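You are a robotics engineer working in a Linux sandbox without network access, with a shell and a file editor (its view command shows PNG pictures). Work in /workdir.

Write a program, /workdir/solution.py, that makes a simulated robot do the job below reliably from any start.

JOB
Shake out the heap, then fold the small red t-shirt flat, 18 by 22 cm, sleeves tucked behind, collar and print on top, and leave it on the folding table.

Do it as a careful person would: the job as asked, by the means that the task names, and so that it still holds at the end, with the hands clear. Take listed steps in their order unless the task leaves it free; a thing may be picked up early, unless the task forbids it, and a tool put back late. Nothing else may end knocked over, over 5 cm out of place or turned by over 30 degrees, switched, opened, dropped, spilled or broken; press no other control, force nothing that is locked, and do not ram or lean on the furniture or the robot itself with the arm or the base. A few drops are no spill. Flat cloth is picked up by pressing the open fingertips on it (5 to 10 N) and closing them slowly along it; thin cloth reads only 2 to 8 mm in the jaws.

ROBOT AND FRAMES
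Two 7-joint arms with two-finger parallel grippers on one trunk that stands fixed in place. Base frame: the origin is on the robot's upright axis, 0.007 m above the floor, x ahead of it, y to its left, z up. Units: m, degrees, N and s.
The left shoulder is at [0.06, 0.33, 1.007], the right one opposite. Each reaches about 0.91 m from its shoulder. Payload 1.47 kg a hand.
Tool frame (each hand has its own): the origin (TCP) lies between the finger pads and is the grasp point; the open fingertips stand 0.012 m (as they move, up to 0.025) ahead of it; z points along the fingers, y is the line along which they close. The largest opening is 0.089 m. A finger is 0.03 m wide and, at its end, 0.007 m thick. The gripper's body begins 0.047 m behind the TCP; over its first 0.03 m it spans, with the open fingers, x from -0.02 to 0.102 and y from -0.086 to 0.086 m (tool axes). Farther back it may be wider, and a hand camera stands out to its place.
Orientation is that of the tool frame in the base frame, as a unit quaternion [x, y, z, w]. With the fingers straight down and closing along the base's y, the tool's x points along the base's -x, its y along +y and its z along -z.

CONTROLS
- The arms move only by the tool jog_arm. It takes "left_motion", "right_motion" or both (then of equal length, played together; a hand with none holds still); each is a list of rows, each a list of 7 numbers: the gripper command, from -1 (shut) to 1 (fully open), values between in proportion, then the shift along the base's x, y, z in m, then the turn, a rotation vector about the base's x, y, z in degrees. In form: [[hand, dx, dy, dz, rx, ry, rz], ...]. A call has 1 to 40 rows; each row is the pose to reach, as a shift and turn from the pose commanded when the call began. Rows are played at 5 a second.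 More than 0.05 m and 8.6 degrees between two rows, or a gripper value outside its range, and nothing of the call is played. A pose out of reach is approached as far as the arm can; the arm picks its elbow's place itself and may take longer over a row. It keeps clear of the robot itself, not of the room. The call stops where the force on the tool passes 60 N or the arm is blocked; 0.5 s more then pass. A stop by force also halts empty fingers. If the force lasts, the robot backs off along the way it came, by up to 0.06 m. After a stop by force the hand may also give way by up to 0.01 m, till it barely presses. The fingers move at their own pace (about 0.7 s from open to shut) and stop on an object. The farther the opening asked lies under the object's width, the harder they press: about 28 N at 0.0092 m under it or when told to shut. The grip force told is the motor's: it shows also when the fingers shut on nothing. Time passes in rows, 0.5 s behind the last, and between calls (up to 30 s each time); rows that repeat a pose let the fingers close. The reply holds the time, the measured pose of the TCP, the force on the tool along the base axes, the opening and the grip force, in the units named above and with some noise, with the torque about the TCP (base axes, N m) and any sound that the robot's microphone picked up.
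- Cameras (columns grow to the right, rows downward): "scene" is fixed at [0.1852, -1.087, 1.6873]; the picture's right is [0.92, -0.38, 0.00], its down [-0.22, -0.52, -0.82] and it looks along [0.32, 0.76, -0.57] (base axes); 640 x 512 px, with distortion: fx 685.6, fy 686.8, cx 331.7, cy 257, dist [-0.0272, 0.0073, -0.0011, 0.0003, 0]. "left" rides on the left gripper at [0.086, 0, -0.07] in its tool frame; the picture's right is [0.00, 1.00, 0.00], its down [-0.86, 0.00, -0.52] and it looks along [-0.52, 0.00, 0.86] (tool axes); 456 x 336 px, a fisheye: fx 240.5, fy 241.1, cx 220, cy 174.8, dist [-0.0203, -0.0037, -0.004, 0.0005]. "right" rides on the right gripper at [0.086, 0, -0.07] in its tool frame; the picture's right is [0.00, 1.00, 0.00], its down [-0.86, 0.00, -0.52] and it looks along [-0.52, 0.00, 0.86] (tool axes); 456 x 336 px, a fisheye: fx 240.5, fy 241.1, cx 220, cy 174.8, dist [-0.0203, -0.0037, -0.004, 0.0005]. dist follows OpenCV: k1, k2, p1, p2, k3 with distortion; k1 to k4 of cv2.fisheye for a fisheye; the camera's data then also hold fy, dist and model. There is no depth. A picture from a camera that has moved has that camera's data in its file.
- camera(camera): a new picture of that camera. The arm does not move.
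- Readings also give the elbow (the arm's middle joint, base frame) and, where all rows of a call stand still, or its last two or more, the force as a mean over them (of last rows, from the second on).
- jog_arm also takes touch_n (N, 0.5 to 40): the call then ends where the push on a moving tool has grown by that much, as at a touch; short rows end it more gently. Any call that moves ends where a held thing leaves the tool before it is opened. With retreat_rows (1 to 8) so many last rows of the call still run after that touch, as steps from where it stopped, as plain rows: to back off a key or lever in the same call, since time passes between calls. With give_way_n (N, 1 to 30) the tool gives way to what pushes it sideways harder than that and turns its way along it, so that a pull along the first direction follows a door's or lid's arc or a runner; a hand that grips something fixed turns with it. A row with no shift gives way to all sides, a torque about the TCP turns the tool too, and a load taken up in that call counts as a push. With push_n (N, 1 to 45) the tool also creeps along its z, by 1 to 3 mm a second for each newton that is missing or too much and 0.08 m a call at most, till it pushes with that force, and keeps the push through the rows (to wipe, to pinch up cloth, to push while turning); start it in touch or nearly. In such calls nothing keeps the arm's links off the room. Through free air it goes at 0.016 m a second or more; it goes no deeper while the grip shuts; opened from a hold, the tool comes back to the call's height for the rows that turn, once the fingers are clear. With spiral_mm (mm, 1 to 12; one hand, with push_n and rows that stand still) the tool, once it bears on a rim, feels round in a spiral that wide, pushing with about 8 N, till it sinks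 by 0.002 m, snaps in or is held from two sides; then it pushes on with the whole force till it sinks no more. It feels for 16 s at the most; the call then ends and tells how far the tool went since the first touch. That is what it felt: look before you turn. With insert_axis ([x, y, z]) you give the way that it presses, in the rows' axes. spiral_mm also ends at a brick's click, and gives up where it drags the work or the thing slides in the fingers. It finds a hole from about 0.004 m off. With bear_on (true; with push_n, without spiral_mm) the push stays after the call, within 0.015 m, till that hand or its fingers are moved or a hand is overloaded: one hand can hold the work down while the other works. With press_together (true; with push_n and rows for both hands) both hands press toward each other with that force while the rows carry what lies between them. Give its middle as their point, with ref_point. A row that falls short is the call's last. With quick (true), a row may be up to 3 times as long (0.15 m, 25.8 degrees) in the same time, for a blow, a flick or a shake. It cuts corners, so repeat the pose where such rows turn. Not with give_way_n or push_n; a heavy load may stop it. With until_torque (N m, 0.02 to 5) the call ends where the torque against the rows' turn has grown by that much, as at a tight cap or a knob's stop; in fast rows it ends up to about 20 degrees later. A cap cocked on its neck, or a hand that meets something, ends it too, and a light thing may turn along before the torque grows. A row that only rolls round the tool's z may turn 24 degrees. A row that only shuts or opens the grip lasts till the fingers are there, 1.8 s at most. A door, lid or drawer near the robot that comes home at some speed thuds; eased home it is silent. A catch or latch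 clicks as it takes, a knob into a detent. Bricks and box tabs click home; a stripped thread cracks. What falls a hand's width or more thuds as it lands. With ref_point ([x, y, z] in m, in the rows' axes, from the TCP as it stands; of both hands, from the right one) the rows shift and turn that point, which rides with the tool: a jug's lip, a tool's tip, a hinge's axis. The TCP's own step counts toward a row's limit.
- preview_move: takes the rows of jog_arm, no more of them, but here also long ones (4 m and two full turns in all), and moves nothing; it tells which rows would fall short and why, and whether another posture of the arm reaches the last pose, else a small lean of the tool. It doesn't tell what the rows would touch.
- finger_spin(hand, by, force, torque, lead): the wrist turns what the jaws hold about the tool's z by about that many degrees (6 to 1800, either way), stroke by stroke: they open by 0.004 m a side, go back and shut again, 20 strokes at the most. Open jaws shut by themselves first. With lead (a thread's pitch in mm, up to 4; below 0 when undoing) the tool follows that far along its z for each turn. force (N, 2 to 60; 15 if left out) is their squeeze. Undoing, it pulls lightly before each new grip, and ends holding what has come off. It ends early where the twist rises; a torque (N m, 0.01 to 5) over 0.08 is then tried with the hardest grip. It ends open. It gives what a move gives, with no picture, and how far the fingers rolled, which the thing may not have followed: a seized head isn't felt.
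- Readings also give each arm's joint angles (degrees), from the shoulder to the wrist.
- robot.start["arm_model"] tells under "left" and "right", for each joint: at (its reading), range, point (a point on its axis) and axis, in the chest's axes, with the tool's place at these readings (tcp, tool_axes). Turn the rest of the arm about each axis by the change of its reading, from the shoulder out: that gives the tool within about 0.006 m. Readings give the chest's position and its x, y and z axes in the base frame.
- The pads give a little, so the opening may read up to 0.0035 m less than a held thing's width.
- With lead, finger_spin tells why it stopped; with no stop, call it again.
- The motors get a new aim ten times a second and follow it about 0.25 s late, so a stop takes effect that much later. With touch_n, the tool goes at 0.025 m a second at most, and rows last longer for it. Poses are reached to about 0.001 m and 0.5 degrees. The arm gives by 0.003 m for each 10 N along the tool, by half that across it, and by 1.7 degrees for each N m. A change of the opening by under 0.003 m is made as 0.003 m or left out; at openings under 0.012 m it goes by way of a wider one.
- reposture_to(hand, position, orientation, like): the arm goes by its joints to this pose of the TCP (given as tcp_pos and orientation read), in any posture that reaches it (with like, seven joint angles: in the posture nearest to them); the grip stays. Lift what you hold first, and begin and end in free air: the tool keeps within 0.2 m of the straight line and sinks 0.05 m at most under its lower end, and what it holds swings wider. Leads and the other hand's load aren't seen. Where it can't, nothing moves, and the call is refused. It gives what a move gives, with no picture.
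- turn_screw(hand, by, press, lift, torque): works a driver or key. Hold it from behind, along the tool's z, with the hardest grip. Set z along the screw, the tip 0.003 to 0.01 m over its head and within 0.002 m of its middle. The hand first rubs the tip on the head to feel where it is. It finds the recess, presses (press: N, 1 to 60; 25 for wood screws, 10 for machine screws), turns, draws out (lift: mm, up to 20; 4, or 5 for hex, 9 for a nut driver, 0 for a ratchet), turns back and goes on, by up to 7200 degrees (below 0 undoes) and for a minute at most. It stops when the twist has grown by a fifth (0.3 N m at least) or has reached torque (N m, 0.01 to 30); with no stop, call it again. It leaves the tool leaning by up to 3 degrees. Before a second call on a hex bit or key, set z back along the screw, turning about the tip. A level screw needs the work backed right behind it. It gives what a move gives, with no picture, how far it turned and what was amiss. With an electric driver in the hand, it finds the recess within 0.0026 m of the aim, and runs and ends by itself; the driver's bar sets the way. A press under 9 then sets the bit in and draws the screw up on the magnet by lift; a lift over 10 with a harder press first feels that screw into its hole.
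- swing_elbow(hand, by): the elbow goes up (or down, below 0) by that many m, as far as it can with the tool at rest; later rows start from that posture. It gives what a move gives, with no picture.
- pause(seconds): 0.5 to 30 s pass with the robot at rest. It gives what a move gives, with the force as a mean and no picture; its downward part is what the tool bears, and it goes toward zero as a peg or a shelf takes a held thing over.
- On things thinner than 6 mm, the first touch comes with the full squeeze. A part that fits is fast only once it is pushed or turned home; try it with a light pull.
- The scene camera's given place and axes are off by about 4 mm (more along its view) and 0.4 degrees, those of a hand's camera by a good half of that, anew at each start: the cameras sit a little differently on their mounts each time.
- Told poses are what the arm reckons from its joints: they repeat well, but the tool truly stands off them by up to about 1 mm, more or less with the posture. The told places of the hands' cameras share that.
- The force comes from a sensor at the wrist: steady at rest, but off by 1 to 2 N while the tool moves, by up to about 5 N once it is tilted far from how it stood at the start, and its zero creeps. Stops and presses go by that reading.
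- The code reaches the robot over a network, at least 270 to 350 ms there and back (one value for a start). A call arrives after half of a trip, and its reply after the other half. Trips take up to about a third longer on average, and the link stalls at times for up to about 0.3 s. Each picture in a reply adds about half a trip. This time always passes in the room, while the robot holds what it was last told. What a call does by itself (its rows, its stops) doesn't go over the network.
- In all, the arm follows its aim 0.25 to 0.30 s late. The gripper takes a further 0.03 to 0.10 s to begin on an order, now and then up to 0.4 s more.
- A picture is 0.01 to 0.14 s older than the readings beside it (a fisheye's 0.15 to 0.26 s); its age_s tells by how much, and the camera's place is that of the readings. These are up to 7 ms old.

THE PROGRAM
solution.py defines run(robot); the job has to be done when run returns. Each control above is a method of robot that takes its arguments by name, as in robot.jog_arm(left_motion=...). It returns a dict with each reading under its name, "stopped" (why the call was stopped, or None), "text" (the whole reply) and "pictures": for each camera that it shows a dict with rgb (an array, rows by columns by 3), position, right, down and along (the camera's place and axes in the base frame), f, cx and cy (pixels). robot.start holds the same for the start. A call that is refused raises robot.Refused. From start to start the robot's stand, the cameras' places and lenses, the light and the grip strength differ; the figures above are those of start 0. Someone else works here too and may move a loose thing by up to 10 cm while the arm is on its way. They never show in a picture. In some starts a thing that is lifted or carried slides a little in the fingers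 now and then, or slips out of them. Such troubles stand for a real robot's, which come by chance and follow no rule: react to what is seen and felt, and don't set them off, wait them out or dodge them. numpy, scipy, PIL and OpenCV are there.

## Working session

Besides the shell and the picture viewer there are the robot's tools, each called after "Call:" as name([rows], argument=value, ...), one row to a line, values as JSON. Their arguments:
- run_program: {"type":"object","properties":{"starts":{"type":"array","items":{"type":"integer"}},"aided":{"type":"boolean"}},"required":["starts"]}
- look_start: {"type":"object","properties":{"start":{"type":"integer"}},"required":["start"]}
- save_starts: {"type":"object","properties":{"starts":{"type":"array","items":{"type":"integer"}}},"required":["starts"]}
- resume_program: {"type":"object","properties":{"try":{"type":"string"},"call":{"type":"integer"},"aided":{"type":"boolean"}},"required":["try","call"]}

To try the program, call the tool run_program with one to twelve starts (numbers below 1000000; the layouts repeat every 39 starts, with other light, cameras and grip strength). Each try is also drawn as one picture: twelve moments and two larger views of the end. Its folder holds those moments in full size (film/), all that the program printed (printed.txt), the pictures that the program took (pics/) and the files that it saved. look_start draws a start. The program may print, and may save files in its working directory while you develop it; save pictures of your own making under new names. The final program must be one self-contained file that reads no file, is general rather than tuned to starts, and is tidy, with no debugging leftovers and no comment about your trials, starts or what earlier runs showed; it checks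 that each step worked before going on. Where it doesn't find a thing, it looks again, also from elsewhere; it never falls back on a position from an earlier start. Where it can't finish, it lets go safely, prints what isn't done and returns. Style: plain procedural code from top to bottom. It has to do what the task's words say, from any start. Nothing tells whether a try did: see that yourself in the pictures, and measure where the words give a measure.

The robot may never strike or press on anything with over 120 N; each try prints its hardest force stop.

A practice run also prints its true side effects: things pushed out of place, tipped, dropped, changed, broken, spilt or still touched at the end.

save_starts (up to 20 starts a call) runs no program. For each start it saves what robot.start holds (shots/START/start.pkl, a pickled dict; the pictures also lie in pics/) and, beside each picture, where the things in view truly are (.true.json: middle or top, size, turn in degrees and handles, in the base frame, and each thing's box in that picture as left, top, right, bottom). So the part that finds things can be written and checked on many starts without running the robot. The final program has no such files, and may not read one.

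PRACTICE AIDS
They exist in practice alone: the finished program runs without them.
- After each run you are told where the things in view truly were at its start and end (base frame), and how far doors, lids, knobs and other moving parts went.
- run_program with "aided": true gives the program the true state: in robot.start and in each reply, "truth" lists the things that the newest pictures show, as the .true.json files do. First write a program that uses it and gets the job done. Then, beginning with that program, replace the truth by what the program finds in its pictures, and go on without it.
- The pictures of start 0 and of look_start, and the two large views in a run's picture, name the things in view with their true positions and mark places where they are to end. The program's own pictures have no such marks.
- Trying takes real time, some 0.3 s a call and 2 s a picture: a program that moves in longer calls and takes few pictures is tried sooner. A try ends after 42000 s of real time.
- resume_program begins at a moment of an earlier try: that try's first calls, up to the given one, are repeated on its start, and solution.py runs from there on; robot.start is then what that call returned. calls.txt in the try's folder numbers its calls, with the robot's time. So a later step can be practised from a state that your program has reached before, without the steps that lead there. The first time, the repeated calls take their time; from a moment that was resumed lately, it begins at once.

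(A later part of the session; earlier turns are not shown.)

Call:
run_program(starts=[85,107,137,80,89,95,48,43,53,45,52,55], aided=true)

```text
start 85: the program ran to its end; ended at 588 s after 245 calls; force stops 0; side effects: none; picture: runs/029_start85/film.png
truly, at the start (base frame, m): folding table top [0.439, -0.487, 0.859], turned -129.0 degrees; small red t-shirt middle [0.354, -0.385, 0.889], its own corners (two of the hem, then the upper outer ends) [[0.425, -0.422, 0.86], [0.356, -0.397, 0.86], [0.31, -0.337, 0.86], [0.343, -0.482, 0.86]], the middle of its top edge [0.265, -0.35, 0.855], 19% lying open; guest towel middle [0.492, 0.269, 1.11], its own corners [[0.365, 0.358, 0.938], [0.605, 0.164, 0.94], [0.618, 0.182, 0.971], [0.384, 0.369, 0.972]], 5% lying open; towel warmer switch middle [0.677, -0.333, 0.893], turned to -7.0 degrees (shut -7.0, open 7.0); towel warmer plug middle [0.81, -0.661, 1.059], turned -129.0 degrees; towel warmer door middle [0.771, -0.217, 1.058], turned to 0.0 degrees (shut 0.0, open 110.0); towel warmer cord middle [0.804, -0.623, 0.92]
truly, at the end (base frame, m): folding table top [0.439, -0.487, 0.859], turned -129.0 degrees; small red t-shirt middle [0.324, -0.535, 0.869], its own corners (two of the hem, then the upper outer ends) [[0.379, -0.585, 0.86], [0.2, -0.687, 0.86], [0.269, -0.675, 0.86], [0.446, -0.292, 0.863]], the middle of its top edge [0.447, -0.537, 0.87], 47% lying open; guest towel middle [0.492, 0.269, 1.11], its own corners [[0.365, 0.358, 0.938], [0.605, 0.164, 0.94], [0.618, 0.182, 0.971], [0.384, 0.369, 0.972]], 5% lying open
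truly, parts that move: towel warmer switch turns from -7 (shut) to 7 (open) degrees: -7 at the start, -7 to -7 on the way, -7 at the end; towel warmer door turns from 0 (shut) to 110 (open) degrees: 0 at the start, 0 to 0 on the way, 0 at the end; tumble dryer water tank slides from 0 (shut) to 200 (open) mm: 0 at the start, 0 to 0 on the way, 0 at the end; tumble dryer program dial turns from 0 (shut) to 315 (open) degrees: 0 at the start, 0 to 0 on the way, 0 at the end

start 107: the program ran to its end; ended at 572 s after 254 calls; force stops 0; side effects: none; picture: runs/029_start107/film.png
truly, at the start (base frame, m): folding table top [0.393, -0.515, 0.843], turned -133.0 degrees; small red t-shirt middle [0.364, -0.421, 0.867], its own corners (two of the hem, then the upper outer ends) [[0.424, -0.404, 0.845], [0.405, -0.429, 0.872], [0.356, -0.467, 0.852], [0.466, -0.358, 0.844]], the middle of its top edge [0.407, -0.481, 0.862], 23% lying open; guest towel middle [0.498, 0.235, 1.095], its own corners [[0.377, 0.333, 0.922], [0.603, 0.123, 0.925], [0.618, 0.14, 0.955], [0.398, 0.343, 0.957]], 5% lying open; towel warmer switch middle [0.641, -0.378, 0.877], turned to -7.0 degrees (shut -7.0, open 7.0); towel warmer plug middle [0.752, -0.714, 1.043], turned -133.0 degrees; towel warmer door middle [0.743, -0.269, 1.042], turned to 0.0 degrees (shut 0.0, open 110.0)
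truly, at the end (base frame, m): folding table top [0.393, -0.515, 0.843], turned -133.0 degrees; small red t-shirt middle [0.245, -0.633, 0.85], its own corners (two of the hem, then the upper outer ends) [[0.315, -0.421, 0.854], [0.502, -0.576, 0.845], [0.345, -0.855, 0.847], [0.056, -0.684, 0.856]], the middle of its top edge [0.107, -0.75, 0.836], 75% lying open; guest towel middle [0.498, 0.235, 1.095], its own corners [[0.377, 0.333, 0.922], [0.603, 0.123, 0.925], [0.618, 0.14, 0.955], [0.398, 0.343, 0.957]], 5% lying open
truly, parts that move: towel warmer switch turns from -7 (shut) to 7 (open) degrees: -7 at the start, -7 to -7 on the way, -7 at the end; towel warmer door turns from 0 (shut) to 110 (open) degrees: 0 at the start, 0 to 0 on the way, 0 at the end; tumble dryer water tank slides from 0 (shut) to 200 (open) mm: 0 at the start, 0 to 0 on the way, 0 at the end; tumble dryer program dial turns from 0 (shut) to 315 (open) degrees: 0 at the start, 0 to 0 on the way, 0 at the end

start 137: the program ran to its end; ended at 571 s after 240 calls; force stops 0; side effects: none; picture: runs/029_start137/film.png
truly, at the start (base frame, m): folding table top [0.384, -0.503, 0.857], turned -133.0 degrees; small red t-shirt middle [0.349, -0.425, 0.89], its own corners (two of the hem, then the upper outer ends) [[0.298, -0.368, 0.859], [0.331, -0.432, 0.859], [0.373, -0.465, 0.859], [0.368, -0.334, 0.859]], the middle of its top edge [0.4, -0.41, 0.861], 20% lying open; guest towel middle [0.493, 0.247, 1.109], its own corners [[0.373, 0.344, 0.937], [0.598, 0.134, 0.939], [0.613, 0.15, 0.969], [0.394, 0.355, 0.971]], 5% lying open; towel warmer switch middle [0.633, -0.367, 0.892], turned to -7.0 degrees (shut -7.0, open 7.0); towel warmer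 door middle [0.736, -0.259, 1.056], turned to 0.0 degrees (shut 0.0, open 110.0)
truly, at the end (base frame, m): folding table top [0.384, -0.503, 0.857], turned -133.0 degrees; small red t-shirt middle [0.307, -0.531, 0.864], its own corners (two of the hem, then the upper outer ends) [[0.57, -0.561, 0.859], [0.34, -0.787, 0.866], [0.074, -0.637, 0.868], [0.415, -0.301, 0.882]], the middle of its top edge [0.197, -0.427, 0.859], 81% lying open; guest towel middle [0.493, 0.247, 1.109], its own corners [[0.373, 0.344, 0.937], [0.598, 0.134, 0.939], [0.613, 0.15, 0.969], [0.394, 0.355, 0.971]], 5% lying open
truly, parts that move: towel warmer switch turns from -7 (shut) to 7 (open) degrees: -7 at the start, -7 to -7 on the way, -7 at the end; towel warmer door turns from 0 (shut) to 110 (open) degrees: 0 at the start, 0 to 0 on the way, 0 at the end; tumble dryer water tank slides from 0 (shut) to 200 (open) mm: 0 at the start, 0 to 0 on the way, 0 at the end; tumble dryer program dial turns from 0 (shut) to 315 (open) degrees: 0 at the start, 0 to 0 on the way, 0 at the end

start 80: the program ran to its end; ended at 587 s after 243 calls; force stops 0; side effects: race tee is still touched; picture: runs/029_start80/film.png
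truly, at the start (base frame, m): folding table top [0.567, -0.435, 0.85], turned -139.0 degrees; small red t-shirt middle [0.489, -0.373, 0.882], its own corners (two of the hem, then the upper outer ends) [[0.538, -0.385, 0.852], [0.493, -0.366, 0.852], [0.442, -0.283, 0.851], [0.525, -0.449, 0.851]], the middle of its top edge [0.415, -0.367, 0.852], 20% lying open
truly, at the end (base frame, m): folding table top [0.567, -0.435, 0.85], turned -139.0 degrees; small red t-shirt middle [0.452, -0.464, 0.863], its own corners (two of the hem, then the upper outer ends) [[0.637, -0.285, 0.877], [0.439, -0.357, 0.856], [0.407, -0.652, 0.851], [0.386, -0.388, 0.851]], the middle of its top edge [0.295, -0.574, 0.852], 40% lying open; towel warmer switch middle [0.828, -0.323, 0.884], turned to -7.0 degrees (shut -7.0, open 7.0); towel warmer door middle [0.94, -0.225, 1.049], turned to 0.0 degrees (shut 0.0, open 110.0); towel warmer cord middle [0.904, -0.63, 0.912]
truly, parts that move: tumble dryer water tank slides from 0 (shut) to 200 (open) mm: 0 at the start, 0 to 0 on the way, 0 at the end; towel warmer door turns from 0 (shut) to 110 (open) degrees: 0 at the start, 0 to 0 on the way, 0 at the end; towel warmer switch turns from -7 (shut) to 7 (open) degrees: -7 at the start, -7 to -7 on the way, -7 at the end; tumble dryer program dial turns from 0 (shut) to 315 (open) degrees: 0 at the start, 0 to 0 on the way, 0 at the end

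start 89: the program ran to its end; ended at 618 s after 266 calls; force stops 0; side effects: none; picture: runs/029_start89/film.png
truly, at the start (base frame, m): folding table top [0.611, -0.363, 0.844], turned -139.0 degrees; small red t-shirt middle [0.579, -0.236, 0.873], its own corners (two of the hem, then the upper outer ends) [[0.523, -0.213, 0.846], [0.561, -0.236, 0.846], [0.538, -0.351, 0.846], [0.618, -0.126, 0.845]], the middle of its top edge [0.61, -0.23, 0.849], 22% lying open
truly, at the end (base frame, m): folding table top [0.611, -0.363, 0.844], turned -139.0 degrees; small red t-shirt middle [0.526, -0.357, 0.85], its own corners (two of the hem, then the upper outer ends) [[0.591, -0.135, 0.848], [0.707, -0.298, 0.846], [0.671, -0.552, 0.847], [0.311, -0.354, 0.854]], the middle of its top edge [0.415, -0.506, 0.849], 78% lying open; tumble dryer water tank middle [0.157, -0.62, 0.763], slid to 0.0 (shut 0.0, open 0.2); hand towel middle [0.358, -0.865, 0.846], its own corners [[0.358, -1.109, 0.85], [0.588, -0.913, 0.838], [0.353, -0.637, 0.827], [0.141, -0.832, 0.86]], 100% lying open; wash cloth middle [0.095, -0.836, 0.85], its own corners [[0.064, -0.968, 0.847], [0.217, -0.783, 0.847], [0.211, -0.783, 0.859], [0.063, -0.964, 0.853]], 52% lying open
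truly, parts that move: tumble dryer water tank slides from 0 (shut) to 200 (open) mm: 0 at the start, 0 to 0 on the way, 0 at the end; towel warmer switch turns from -7 (shut) to 7 (open) degrees: -7 at the start, -7 to -7 on the way, -7 at the end; towel warmer door turns from 0 (shut) to 110 (open) degrees: 0 at the start, 0 to 0 on the way, 0 at the end; tumble dryer program dial turns from 0 (shut) to 315 (open) degrees: 0 at the start, 0 to 0 on the way, 0 at the end

start 95: the program ran to its end; ended at 678 s after 281 calls; force stops 0; side effects: none; picture: runs/029_start95/film.png
truly, at the start (base frame, m): small red t-shirt middle [0.572, -0.345, 0.894], its own corners (two of the hem, then the upper outer ends) [[0.608, -0.347, 0.859], [0.592, -0.367, 0.874], [0.558, -0.33, 0.859], [0.537, -0.433, 0.858]], the middle of its top edge [0.515, -0.35, 0.86], 19% lying open
truly, at the end (base frame, m): folding table top [0.613, -0.379, 0.857], turned -139.0 degrees; small red t-shirt middle [0.511, -0.405, 0.862], its own corners (two of the hem, then the upper outer ends) [[0.384, -0.627, 0.859], [0.27, -0.376, 0.822], [0.557, -0.162, 0.858], [0.706, -0.576, 0.862]], the middle of its top edge [0.641, -0.322, 0.859], 83% lying open
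truly, parts that move: tumble dryer water tank slides from 0 (shut) to 200 (open) mm: 0 at the start, 0 to 0 on the way, 0 at the end; towel warmer switch turns from -7 (shut) to 7 (open) degrees: -7 at the start, -7 to -7 on the way, -7 at the end; towel warmer door turns from 0 (shut) to 110 (open) degrees: 0 at the start, 0 to 0 on the way, 0 at the end; tumble dryer program dial turns from 0 (shut) to 315 (open) degrees: 0 at the start, 0 to 0 on the way, 0 at the end

start 48: the program ran to its end; ended at 646 s after 268 calls; force stops 0; side effects: race tee is still touched; picture: runs/029_start48/film.png
truly, at the start (base frame, m): folding table top [0.638, -0.191, 0.858], turned -97.0 degrees; small red t-shirt middle [0.544, -0.164, 0.886], its own corners (two of the hem, then the upper outer ends) [[0.525, -0.238, 0.866], [0.534, -0.237, 0.863], [0.548, -0.267, 0.859], [0.491, -0.07, 0.859]], the middle of its top edge [0.6, -0.168, 0.872], 21% lying open; guest towel middle [0.276, 0.475, 1.11], its own corners [[0.121, 0.481, 0.937], [0.428, 0.447, 0.94], [0.43, 0.47, 0.97], [0.131, 0.5, 0.971]], 5% lying open; towel warmer door middle [0.773, 0.215, 1.057], turned to 0.0 degrees (shut 0.0, open 110.0)
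truly, at the end (base frame, m): folding table top [0.638, -0.191, 0.858], turned -97.0 degrees; small red t-shirt middle [0.562, -0.218, 0.869], its own corners (two of the hem, then the upper outer ends) [[0.475, -0.476, 0.86], [0.69, -0.364, 0.867], [0.688, -0.062, 0.862], [0.505, -0.253, 0.859]], the middle of its top edge [0.558, -0.045, 0.86], 50% lying open; towel warmer door middle [0.773, 0.215, 1.057], turned to 0.0 degrees (shut 0.0, open 110.0)
truly, parts that move: towel warmer door turns from 0 (shut) to 110 (open) degrees: 0 at the start, 0 to 0 on the way, 0 at the end; tumble dryer water tank slides from 0 (shut) to 200 (open) mm: 0 at the start, 0 to 0 on the way, 0 at the end; towel warmer switch turns from -7 (shut) to 7 (open) degrees: -7 at the start, -7 to -7 on the way, -7 at the end; tumble dryer program dial turns from 0 (shut) to 315 (open) degrees: 0 at the start, 0 to 0 on the way, 0 at the end

start 43: the program ran to its end; ended at 526 s after 217 calls; force stops 1, the hardest at 192 N; side effects: none; picture: runs/029_start43/film.png
truly, at the start (base frame, m): folding table top [0.609, -0.163, 0.851], turned -94.0 degrees; small red t-shirt middle [0.526, -0.147, 0.877], its own corners (two of the hem, then the upper outer ends) [[0.613, -0.189, 0.86], [0.584, -0.164, 0.876], [0.451, -0.226, 0.867], [0.618, -0.092, 0.852]], the middle of its top edge [0.604, -0.165, 0.888], 22% lying open; towel warmer door middle [0.725, 0.249, 1.05], turned to 0.0 degrees (shut 0.0, open 110.0); towel warmer switch middle [0.715, 0.1, 0.885], turned to -7.0 degrees (shut -7.0, open 7.0)
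truly, at the end (base frame, m): folding table top [0.609, -0.163, 0.851], turned -94.0 degrees; small red t-shirt middle [0.605, -0.087, 0.863], its own corners (two of the hem, then the upper outer ends) [[0.604, -0.035, 0.863], [0.671, -0.058, 0.862], [0.611, -0.032, 0.864], [0.626, -0.061, 0.862]], the middle of its top edge [0.631, 0.032, 0.853], 29% lying open; guest towel middle [0.217, 0.485, 1.103], its own corners [[0.062, 0.484, 0.93], [0.369, 0.464, 0.933], [0.37, 0.487, 0.963], [0.071, 0.503, 0.965]], 5% lying open; towel warmer switch middle [0.715, 0.1, 0.885], turned to -7.0 degrees (shut -7.0, open 7.0); towel warmer door middle [0.725, 0.249, 1.05], turned to -0.0 degrees (shut 0.0, open 110.0)
truly, parts that move: towel warmer door turns from 0 (shut) to 110 (open) degrees: 0 at the start, 0 to 0 on the way, -0 at the end; towel warmer switch turns from -7 (shut) to 7 (open) degrees: -7 at the start, -7 to -7 on the way, -7 at the end; tumble dryer water tank slides from 0 (shut) to 200 (open) mm: 0 at the start, 0 to 0 on the way, 0 at the end; tumble dryer program dial turns from 0 (shut) to 315 (open) degrees: 0 at the start, 0 to 0 on the way, 0 at the end

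start 53: the program ran to its end; ended at 638 s after 261 calls; force stops 0; side effects: none; picture: runs/029_start53/film.png
truly, at the start (base frame, m): folding table top [0.638, -0.181, 0.849], turned -96.0 degrees; small red t-shirt middle [0.525, -0.16, 0.879], its own corners (two of the hem, then the upper outer ends) [[0.579, -0.16, 0.859], [0.549, -0.166, 0.862], [0.537, -0.068, 0.85], [0.591, -0.171, 0.85]], the middle of its top edge [0.499, -0.189, 0.857], 19% lying open; guest towel middle [0.265, 0.478, 1.101], its own corners [[0.11, 0.482, 0.928], [0.417, 0.453, 0.931], [0.418, 0.476, 0.961], [0.12, 0.501, 0.962]], 5% lying open; towel warmer door middle [0.766, 0.228, 1.048], turned to 0.0 degrees (shut 0.0, open 110.0); towel warmer switch middle [0.752, 0.079, 0.883], turned to -7.0 degrees (shut -7.0, open 7.0)
truly, at the end (base frame, m): folding table top [0.638, -0.181, 0.849], turned -96.0 degrees; small red t-shirt middle [0.6, -0.052, 0.864], its own corners (two of the hem, then the upper outer ends) [[0.597, -0.009, 0.856], [0.667, -0.016, 0.853], [0.621, -0.002, 0.855], [0.62, 0.051, 0.855]], the middle of its top edge [0.643, 0.015, 0.878], 26% lying open; guest towel middle [0.265, 0.478, 1.101], its own corners [[0.11, 0.482, 0.928], [0.417, 0.453, 0.931], [0.418, 0.476, 0.961], [0.12, 0.501, 0.962]], 5% lying open; towel warmer door middle [0.766, 0.228, 1.048], turned to 0.0 degrees (shut 0.0, open 110.0)
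truly, parts that move: towel warmer door turns from 0 (shut) to 110 (open) degrees: 0 at the start, 0 to 0 on the way, 0 at the end; towel warmer switch turns from -7 (shut) to 7 (open) degrees: -7 at the start, -7 to -7 on the way, -7 at the end; tumble dryer water tank slides from 0 (shut) to 200 (open) mm: 0 at the start, 0 to 0 on the way, 0 at the end; tumble dryer program dial turns from 0 (shut) to 315 (open) degrees: 0 at the start, 0 to 0 on the way, 0 at the end

start 45: the program ran to its end; ended at 624 s after 262 calls; force stops 0; side effects: race tee is still touched; picture: runs/029_start45/film.png
truly, at the start (base frame, m): folding table top [0.506, 0.429, 0.858], turned -41.0 degrees; small red t-shirt middle [0.389, 0.384, 0.889], its own corners (two of the hem, then the upper outer ends) [[0.404, 0.442, 0.859], [0.383, 0.412, 0.867], [0.3, 0.379, 0.859], [0.476, 0.409, 0.859]], the middle of its top edge [0.37, 0.328, 0.866], 18% lying open; towel warmer switch middle [0.359, 0.671, 0.892], turned to -7.0 degrees (shut -7.0, open 7.0); towel warmer door middle [0.246, 0.769, 1.057], turned to 0.0 degrees (shut 0.0, open 110.0)
truly, at the end (base frame, m): folding table top [0.506, 0.429, 0.858], turned -41.0 degrees; small red t-shirt middle [0.557, 0.281, 0.872], its own corners (two of the hem, then the upper outer ends) [[0.372, 0.363, 0.859], [0.377, 0.348, 0.865], [0.55, 0.182, 0.864], [0.612, 0.204, 0.861]], the middle of its top edge [0.709, 0.183, 0.87], 33% lying open; tumble dryer water tank middle [0.826, 0.017, 0.776], slid to 0.0 (shut 0.0, open 0.2); hand towel middle [1.039, 0.251, 0.86], its own corners [[1.28, 0.287, 0.863], [1.054, 0.486, 0.851], [0.815, 0.213, 0.84], [1.038, 0.031, 0.873]], 100% lying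 open; wash cloth middle [1.049, -0.014, 0.864], its own corners [[1.184, -0.024, 0.861], [0.979, 0.099, 0.86], [0.979, 0.094, 0.872], [1.18, -0.027, 0.866]], 52% lying open; tumble dryer program dial middle [0.911, -0.165, 0.784], turned to 0.0 degrees (shut 0.0, open 315.0)
truly, parts that move: towel warmer switch turns from -7 (shut) to 7 (open) degrees: -7 at the start, -7 to -7 on the way, -7 at the end; towel warmer door turns from 0 (shut) to 110 (open) degrees: 0 at the start, 0 to 0 on the way, 0 at the end; tumble dryer water tank slides from 0 (shut) to 200 (open) mm: 0 at the start, 0 to 0 on the way, 0 at the end; tumble dryer program dial turns from 0 (shut) to 315 (open) degrees: 0 at the start, 0 to 0 on the way, 0 at the end

start 52: the program ran to its end; ended at 619 s after 253 calls; force stops 0; side effects: race tee is still touched; picture: runs/029_start52/film.png
truly, at the start (base frame, m): folding table top [0.516, 0.408, 0.858], turned -42.0 degrees; small red t-shirt middle [0.415, 0.383, 0.885], its own corners (two of the hem, then the upper outer ends) [[0.331, 0.332, 0.87], [0.384, 0.354, 0.863], [0.473, 0.284, 0.861], [0.338, 0.346, 0.859]], the middle of its top edge [0.438, 0.387, 0.864], 20% lying open; towel warmer switch middle [0.373, 0.654, 0.892], turned to -7.0 degrees (shut -7.0, open 7.0); towel warmer door middle [0.262, 0.753, 1.057], turned to 0.0 degrees (shut 0.0, open 110.0)
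truly, at the end (base frame, m): folding table top [0.516, 0.408, 0.858], turned -42.0 degrees; small red t-shirt middle [0.566, 0.28, 0.868], its own corners (two of the hem, then the upper outer ends) [[0.503, 0.448, 0.861], [0.385, 0.442, 0.872], [0.621, 0.285, 0.859], [0.665, 0.209, 0.876]], the middle of its top edge [0.687, 0.153, 0.86], 39% lying open; tumble dryer water tank middle [0.828, -0.009, 0.777], slid to 0.0 (shut 0.0, open 0.2); hand towel middle [1.046, 0.22, 0.86], its own corners [[1.287, 0.252, 0.864], [1.065, 0.455, 0.852], [0.82, 0.187, 0.841], [1.04, 0.001, 0.874]], 100% lying open; tumble dryer program dial middle [0.91, -0.193, 0.785], turned to 0.0 degrees (shut 0.0, open 315.0); wash cloth middle [1.05, -0.044, 0.864], its own corners [[1.185, -0.058, 0.861], [0.982, 0.07, 0.861], [0.982, 0.065, 0.873], [1.181, -0.06, 0.867]], 52% lying open
truly, parts that move: towel warmer switch turns from -7 (shut) to 7 (open) degrees: -7 at the start, -7 to -7 on the way, -7 at the end; towel warmer door turns from 0 (shut) to 110 (open) degrees: 0 at the start, 0 to 0 on the way, -0 at the end; tumble dryer water tank slides from 0 (shut) to 200 (open) mm: 0 at the start, 0 to 0 on the way, 0 at the end; tumble dryer program dial turns from 0 (shut) to 315 (open) degrees: 0 at the start, 0 to 0 on the way, 0 at the end

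start 55: the program ran to its end; ended at 685 s after 289 calls; force stops 0; side effects: race tee is still touched; picture: runs/029_start55/film.png
truly, at the start (base frame, m): folding table top [0.498, 0.413, 0.853], turned -38.0 degrees; small red t-shirt middle [0.46, 0.324, 0.884], its own corners (two of the hem, then the upper outer ends) [[0.465, 0.266, 0.854], [0.463, 0.318, 0.864], [0.575, 0.329, 0.854], [0.321, 0.353, 0.854]], the middle of its top edge [0.49, 0.394, 0.861], 22% lying open; towel warmer door middle [0.223, 0.742, 1.052], turned to 0.0 degrees (shut 0.0, open 110.0); towel warmer switch middle [0.34, 0.649, 0.887], turned to -7.0 degrees (shut -7.0, open 7.0)
truly, at the end (base frame, m): folding table top [0.498, 0.413, 0.853], turned -38.0 degrees; small red t-shirt middle [0.584, 0.273, 0.863], its own corners (two of the hem, then the upper outer ends) [[0.534, 0.258, 0.854], [0.321, 0.29, 0.854], [0.571, 0.496, 0.858], [0.684, 0.15, 0.889]], the middle of its top edge [0.73, 0.29, 0.854], 54% lying open; tumble dryer water tank middle [0.836, 0.016, 0.771], slid to 0.0 (shut 0.0, open 0.2); hand towel middle [1.038, 0.258, 0.855], its own corners [[1.278, 0.305, 0.858], [1.043, 0.494, 0.846], [0.815, 0.211, 0.835], [1.046, 0.039, 0.868]], 100% lying open; tumble dryer program dial middle [0.928, -0.163, 0.779], turned to 0.0 degrees (shut 0.0, open 315.0); wash cloth middle [1.059, -0.005, 0.859], its own corners [[1.195, -0.01, 0.856], [0.985, 0.105, 0.855], [0.985, 0.099, 0.867], [1.191, -0.013, 0.861]], 52% lying open
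truly, parts that move: towel warmer door turns from 0 (shut) to 110 (open) degrees: 0 at the start, 0 to 0 on the way, 0 at the end; towel warmer switch turns from -7 (shut) to 7 (open) degrees: -7 at the start, -7 to -7 on the way, -7 at the end; tumble dryer water tank slides from 0 (shut) to 200 (open) mm: 0 at the start, 0 to 0 on the way, 0 at the end; tumble dryer program dial turns from 0 (shut) to 315 (open) degrees: 0 at the start, 0 to 0 on the way, 0 at the end
```

```bash
cd /workdir/dev; ls; ls ../runs | tail -15; grep -l -E "leant|STOPPED" ../runs/029_start*/log.txt; grep -n -E "leant|STOPPED" ../runs/029_start*/log.txt | cut -c1-400
```

```text
brief.py
cache.py
chain.py
chain2.py
chain3.py
chain4.py
dv.py
e0.py
e1.py
e10.py
e11.py
e12.py
e13.py
e14.py
e15.py
e16.py
e17.py
e18.py
e19.py
e2.py
e20.py
e3.py
e4.py
e5.py
e6.py
e7.py
e8.py
e9.py
ew.py
ew2.py
fake.py
feas.py
fres.py
fv.py
fw.py
kb.py
kb.sh
kb2.py
kin.py
last.py
matplotlib_free.py
mk.py
mkset.py
mont.py
p1.py
p2.py
p3.py
packs.py
parts
parts_v1
parts_v2
parts_v3
parts_v4
parts_v5
parts_v6
parts_v7
parts_v8
pk2.py
pk3.py
pk4.py
rec.py
seq.py
sinfo.py
sq2.py
sq3.py
st.py
sub.py
t1.py
t10.py
t11.py
t12.py
t13.py
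t14.py
t15.py
t16.py
t17.py
t18.py
t19.py
t2.py
t20.py
t21.py
t22.py
t23.py
t24.py
t25.py
t26.py
t27.py
t28.py
t29.py
t3.py
t30.py
t31.py
t32.py
t33.py
t34.py
t35.py
t36.py
t37.py
t38.py
t39.py
t4.py
t40.py
t40.txt
t41.py
t42.py
t43.py
t44.py
t45.py
t5.py
t50.py
t51.py
t52.py
t53.py
t54.py
t6.py
t60.py
t61.py
t62.py
t63.py
t64.py
t7.py
t70.py
t71.py
t72.py
t73.py
t74.py
t75.py
t76.py
t77.py
t8.py
t9.py
tops.py
tp.py
util.py
views.pk
vw.py
world.py
wt.sh
xdev.py
xexp.py
xlib.py
028_start50
028_start56
028_start98
029_start107
029_start137
029_start43
029_start45
029_start48
029_start52
029_start53
029_start55
029_start80
029_start85
029_start89
029_start95
../runs/029_start43/log.txt
../runs/029_start52/log.txt
../runs/029_start55/log.txt
../runs/029_start43/log.txt:104:  STOPPED stopped in row 6 (right hand): the force on the tool passed its limit at 192 N (the readings are from after the stop); the commanded pose is now the measured one
../runs/029_start52/log.txt:121:  > the left forearm leant on something, up to 11 N
../runs/029_start52/log.txt:123:  > the left forearm leant on something, up to 13 N
../runs/029_start55/log.txt:94:  STOPPED stopped in row 4 (left hand): the held thing left the tool; the commanded pose is now the measured one
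```

```bash
cd /workdir/dev; python3 brief.py ../runs/029_start* | cut -c1-900
```

```text
43 522s |.22 |.22 1s |.42 ?? short landing 0.003 |.44 |.45 1s |.39 ?? short landing 0.012 |.53 SlTr* short landing 0.009 |.55 HlHr |.9 HlHrs |.93 Fr !<lost hold of the cloth (left reach [-0.08, 0.024, > |.93 Fr !<lost hold of the cloth (left reach [-0.08, 0.024, > |.93 Fr STOPPED stopped in row 6 (right hand): the force on the tool !<was stopped trying to reach the shirt (left reach > |.93 Fr |.72 Fr |.57 Fr |.54 Fr |.5 . . SW |.51 . S.010 !<lost hold of the cloth (arms [-0.177, -0.197, 0.12> |.51 S.010 |.29 |.29 rect 0.193 0.231 0.902 96.840 0.011 0.003 done None The shirt is shaken out and folded, and lies on the table wi
45 623s |.18 |.18 1s |.23 1s |.38 ?? |.6 HrCr* |.7 Hr?l |.8 ?lHrs |.86 Fl |.66 Fl |.55 Fl |.54 Fl |.48 . . SW |.49 S.010 |.26 |.27 rect 0.194 0.214 0.833 68.880 0.014 0.019 done None !<again (right reach [-0.332, -0.302, 0.201])> |.27 1s |.36 ?? short landing 0.006 |.34 |.35 1s |.38 ?? |.48 |.49 1s |.31 ?? short landing 0.003 |.33 CAP
48 645s |.21 |.21 1s |.43 ?? |.55 |.55 -?lCl |.78 HlTl* |.86 TlHls |.77 ?lHr |.74 ?lHr |.81 HlHr |.79 1s |.39 ?? |.55 HrTr* |.88 Fr |.68 Fr |.51 Fr |.44 . . SW |.45 . S.010 |.24 |.25 rect 0.182 0.219 0.818 74.000 0.017 0.009 Not the fold is lopsided !<the fold is lopsided (right room [-0.03, 0.139, 0.> |.25 1s |.39 ?? |.5 CAP
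52 618s |.2 |.2 1s |.25 1s |.37 ?? |.53 |.55 1s |.39 ?? |.48 |.49 1s |.43 ?? |.71 HrTr* |.75 Hl?r |.79 HlHr |.78 Fl |.69 Fl |.6 Fl |.55 Fl |.49 . . SW |.53 S.010 |.29 |.29 rect 0.223 0.211 0.832 62.760 0.010 0.011 Not the fold is off size, 22 by 21 cm !<the fold is off size, 22 by 21 cm (right reach [-0> |.29 1s |.4 ??s |.39 CAP
53 637s |.19 |.19 1s |.42 ?? |.57 |.57 1s |.45 ?? |.57 SlTr* |.72 1s |.35 ?? |.33 |.34 1s |.42 ?? short landing 0.006 |.31 |.32 1s |.3 1s |.35 ?? |.51 |.53 ?lCl |.84 HlHr* |.85 Fr |.71 Fr |.54 Fr |.51 Fr |.47 . . SW |.48 . S.010 |.26 CAP
55 685s |.22 |.22 1s |.34 1s |.35 ?? |.53 |.54 TlHl |.82 -Cl?l |.84 HrHl |.71 HlHrs |.74 1s STOPPED stopped in row 4 (left hand): the held thing left th !<was stopped trying to lift the shirt (arms [-0.178> |.75 HlHr |.73 HlHr |.81 Fl |.66 Fl |.57 Fl |.53 Fl |.49 . . SW |.5 S.010 |.27 |.28 rect 0.214 0.213 0.845 88.160 0.011 0.004 Not the fold is off size, 21 by 21 cm !<the fold is off size, 21 by 21 cm (right reach [-0> |.28 1s |.36 ?? |.37 |.38 1s |.37 ?? |.54 CAP
80 587s |.2 |.2 1s |.4 ?? short landing 0.006 |.33 |.34 1s |.4 ?? |.41 ??* |.59 ClHl |.65 |.68 1s |.37 ?? |.41 |.42 1s |.35 ?? short landing 0.012 |.29 |.29 1s |.35 ?? |.35 |.36 1s |.35 ?? |.68 |.68 1s |.39 ?? short landing 0.012 |.4 CAP
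85 587s |.19 |.19 1s |.33 1s |.39 ?? |.61 ?lTr* |.68 ClHls |.71 ?rHl* |.52 SlTr |.7 1s |.41 ?? |.48 ??* |.83 HrTrs |.63 --?rTl |.55 HrTr* |.6 ?rTl |.34 |.36 1s |.53 TrCl |.47 CAP
89 614s |.22 |.22 1s |.37 ??s |.53 ??* |.68 TlHl |.86 |.86 Fr |.72 Fr |.56 Fr |.47 . S.010 |.25 |.25 rect 0.195 0.213 0.819 64.880 0.022 0.026 Not the fold is lopsided !<the fold is lopsided (arms [-0.007, -0.294, 0.048]> |.25 1s |.26 1s |.28 1s |.27 ?? |.42 ??* |.61 ClHl |.68 |.66 ?rHl |.8 Hl?rs !<found the shirt moved (arms [-0.007, -0.294, 0.048> |.36 ?? |.49 ?rSr* |.78 CAP
95 675s |.19 |.19 1s |.33 1s |.4 ?? |.57 |.58 -?rCr |.63 |.64 1s |.36 ?? |.72 ClHl* |.81 ?lHr |.67 HrAr |.75 HlHr |.9 Fr |.75 Fr |.61 Fr |.53 . . SW |.51 S.010 |.25 |.26 rect 58.920 Not the print does not lie open on top !<the print does not lie open on top (left reach [-0> |.26 1s |.25 1s |.22 1s |.36 ?? |.71 ClHl* |.83 CAP
107 571s |.23 |.23 1s |.4 ?? |.4 |.41 1s |.34 ?? |.44 |.45 1s |.35 ?? |.63 CrHl* |.46 1s |.41 ?? |.76 TlHl* |.86 -?lCr |.62 ClHl |.54 |.54 1s |.33 ?? |.36 ??* |.67 ?lTl |.62 ?rTr |.75 CAP
137 568s |.2 |.2 1s |.26 1s |.42 ?? |.41 ??* |.66 ClHl |.67 ?rHl* |.55 ?lTr |.72 |.72 1s |.48 ?? |.5 ??* |.76 ?l?r |.59 HlTl* |.55 ?rTr |.46 HlTl* |.43 1s |.51 TrSl |.81 CAP
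```

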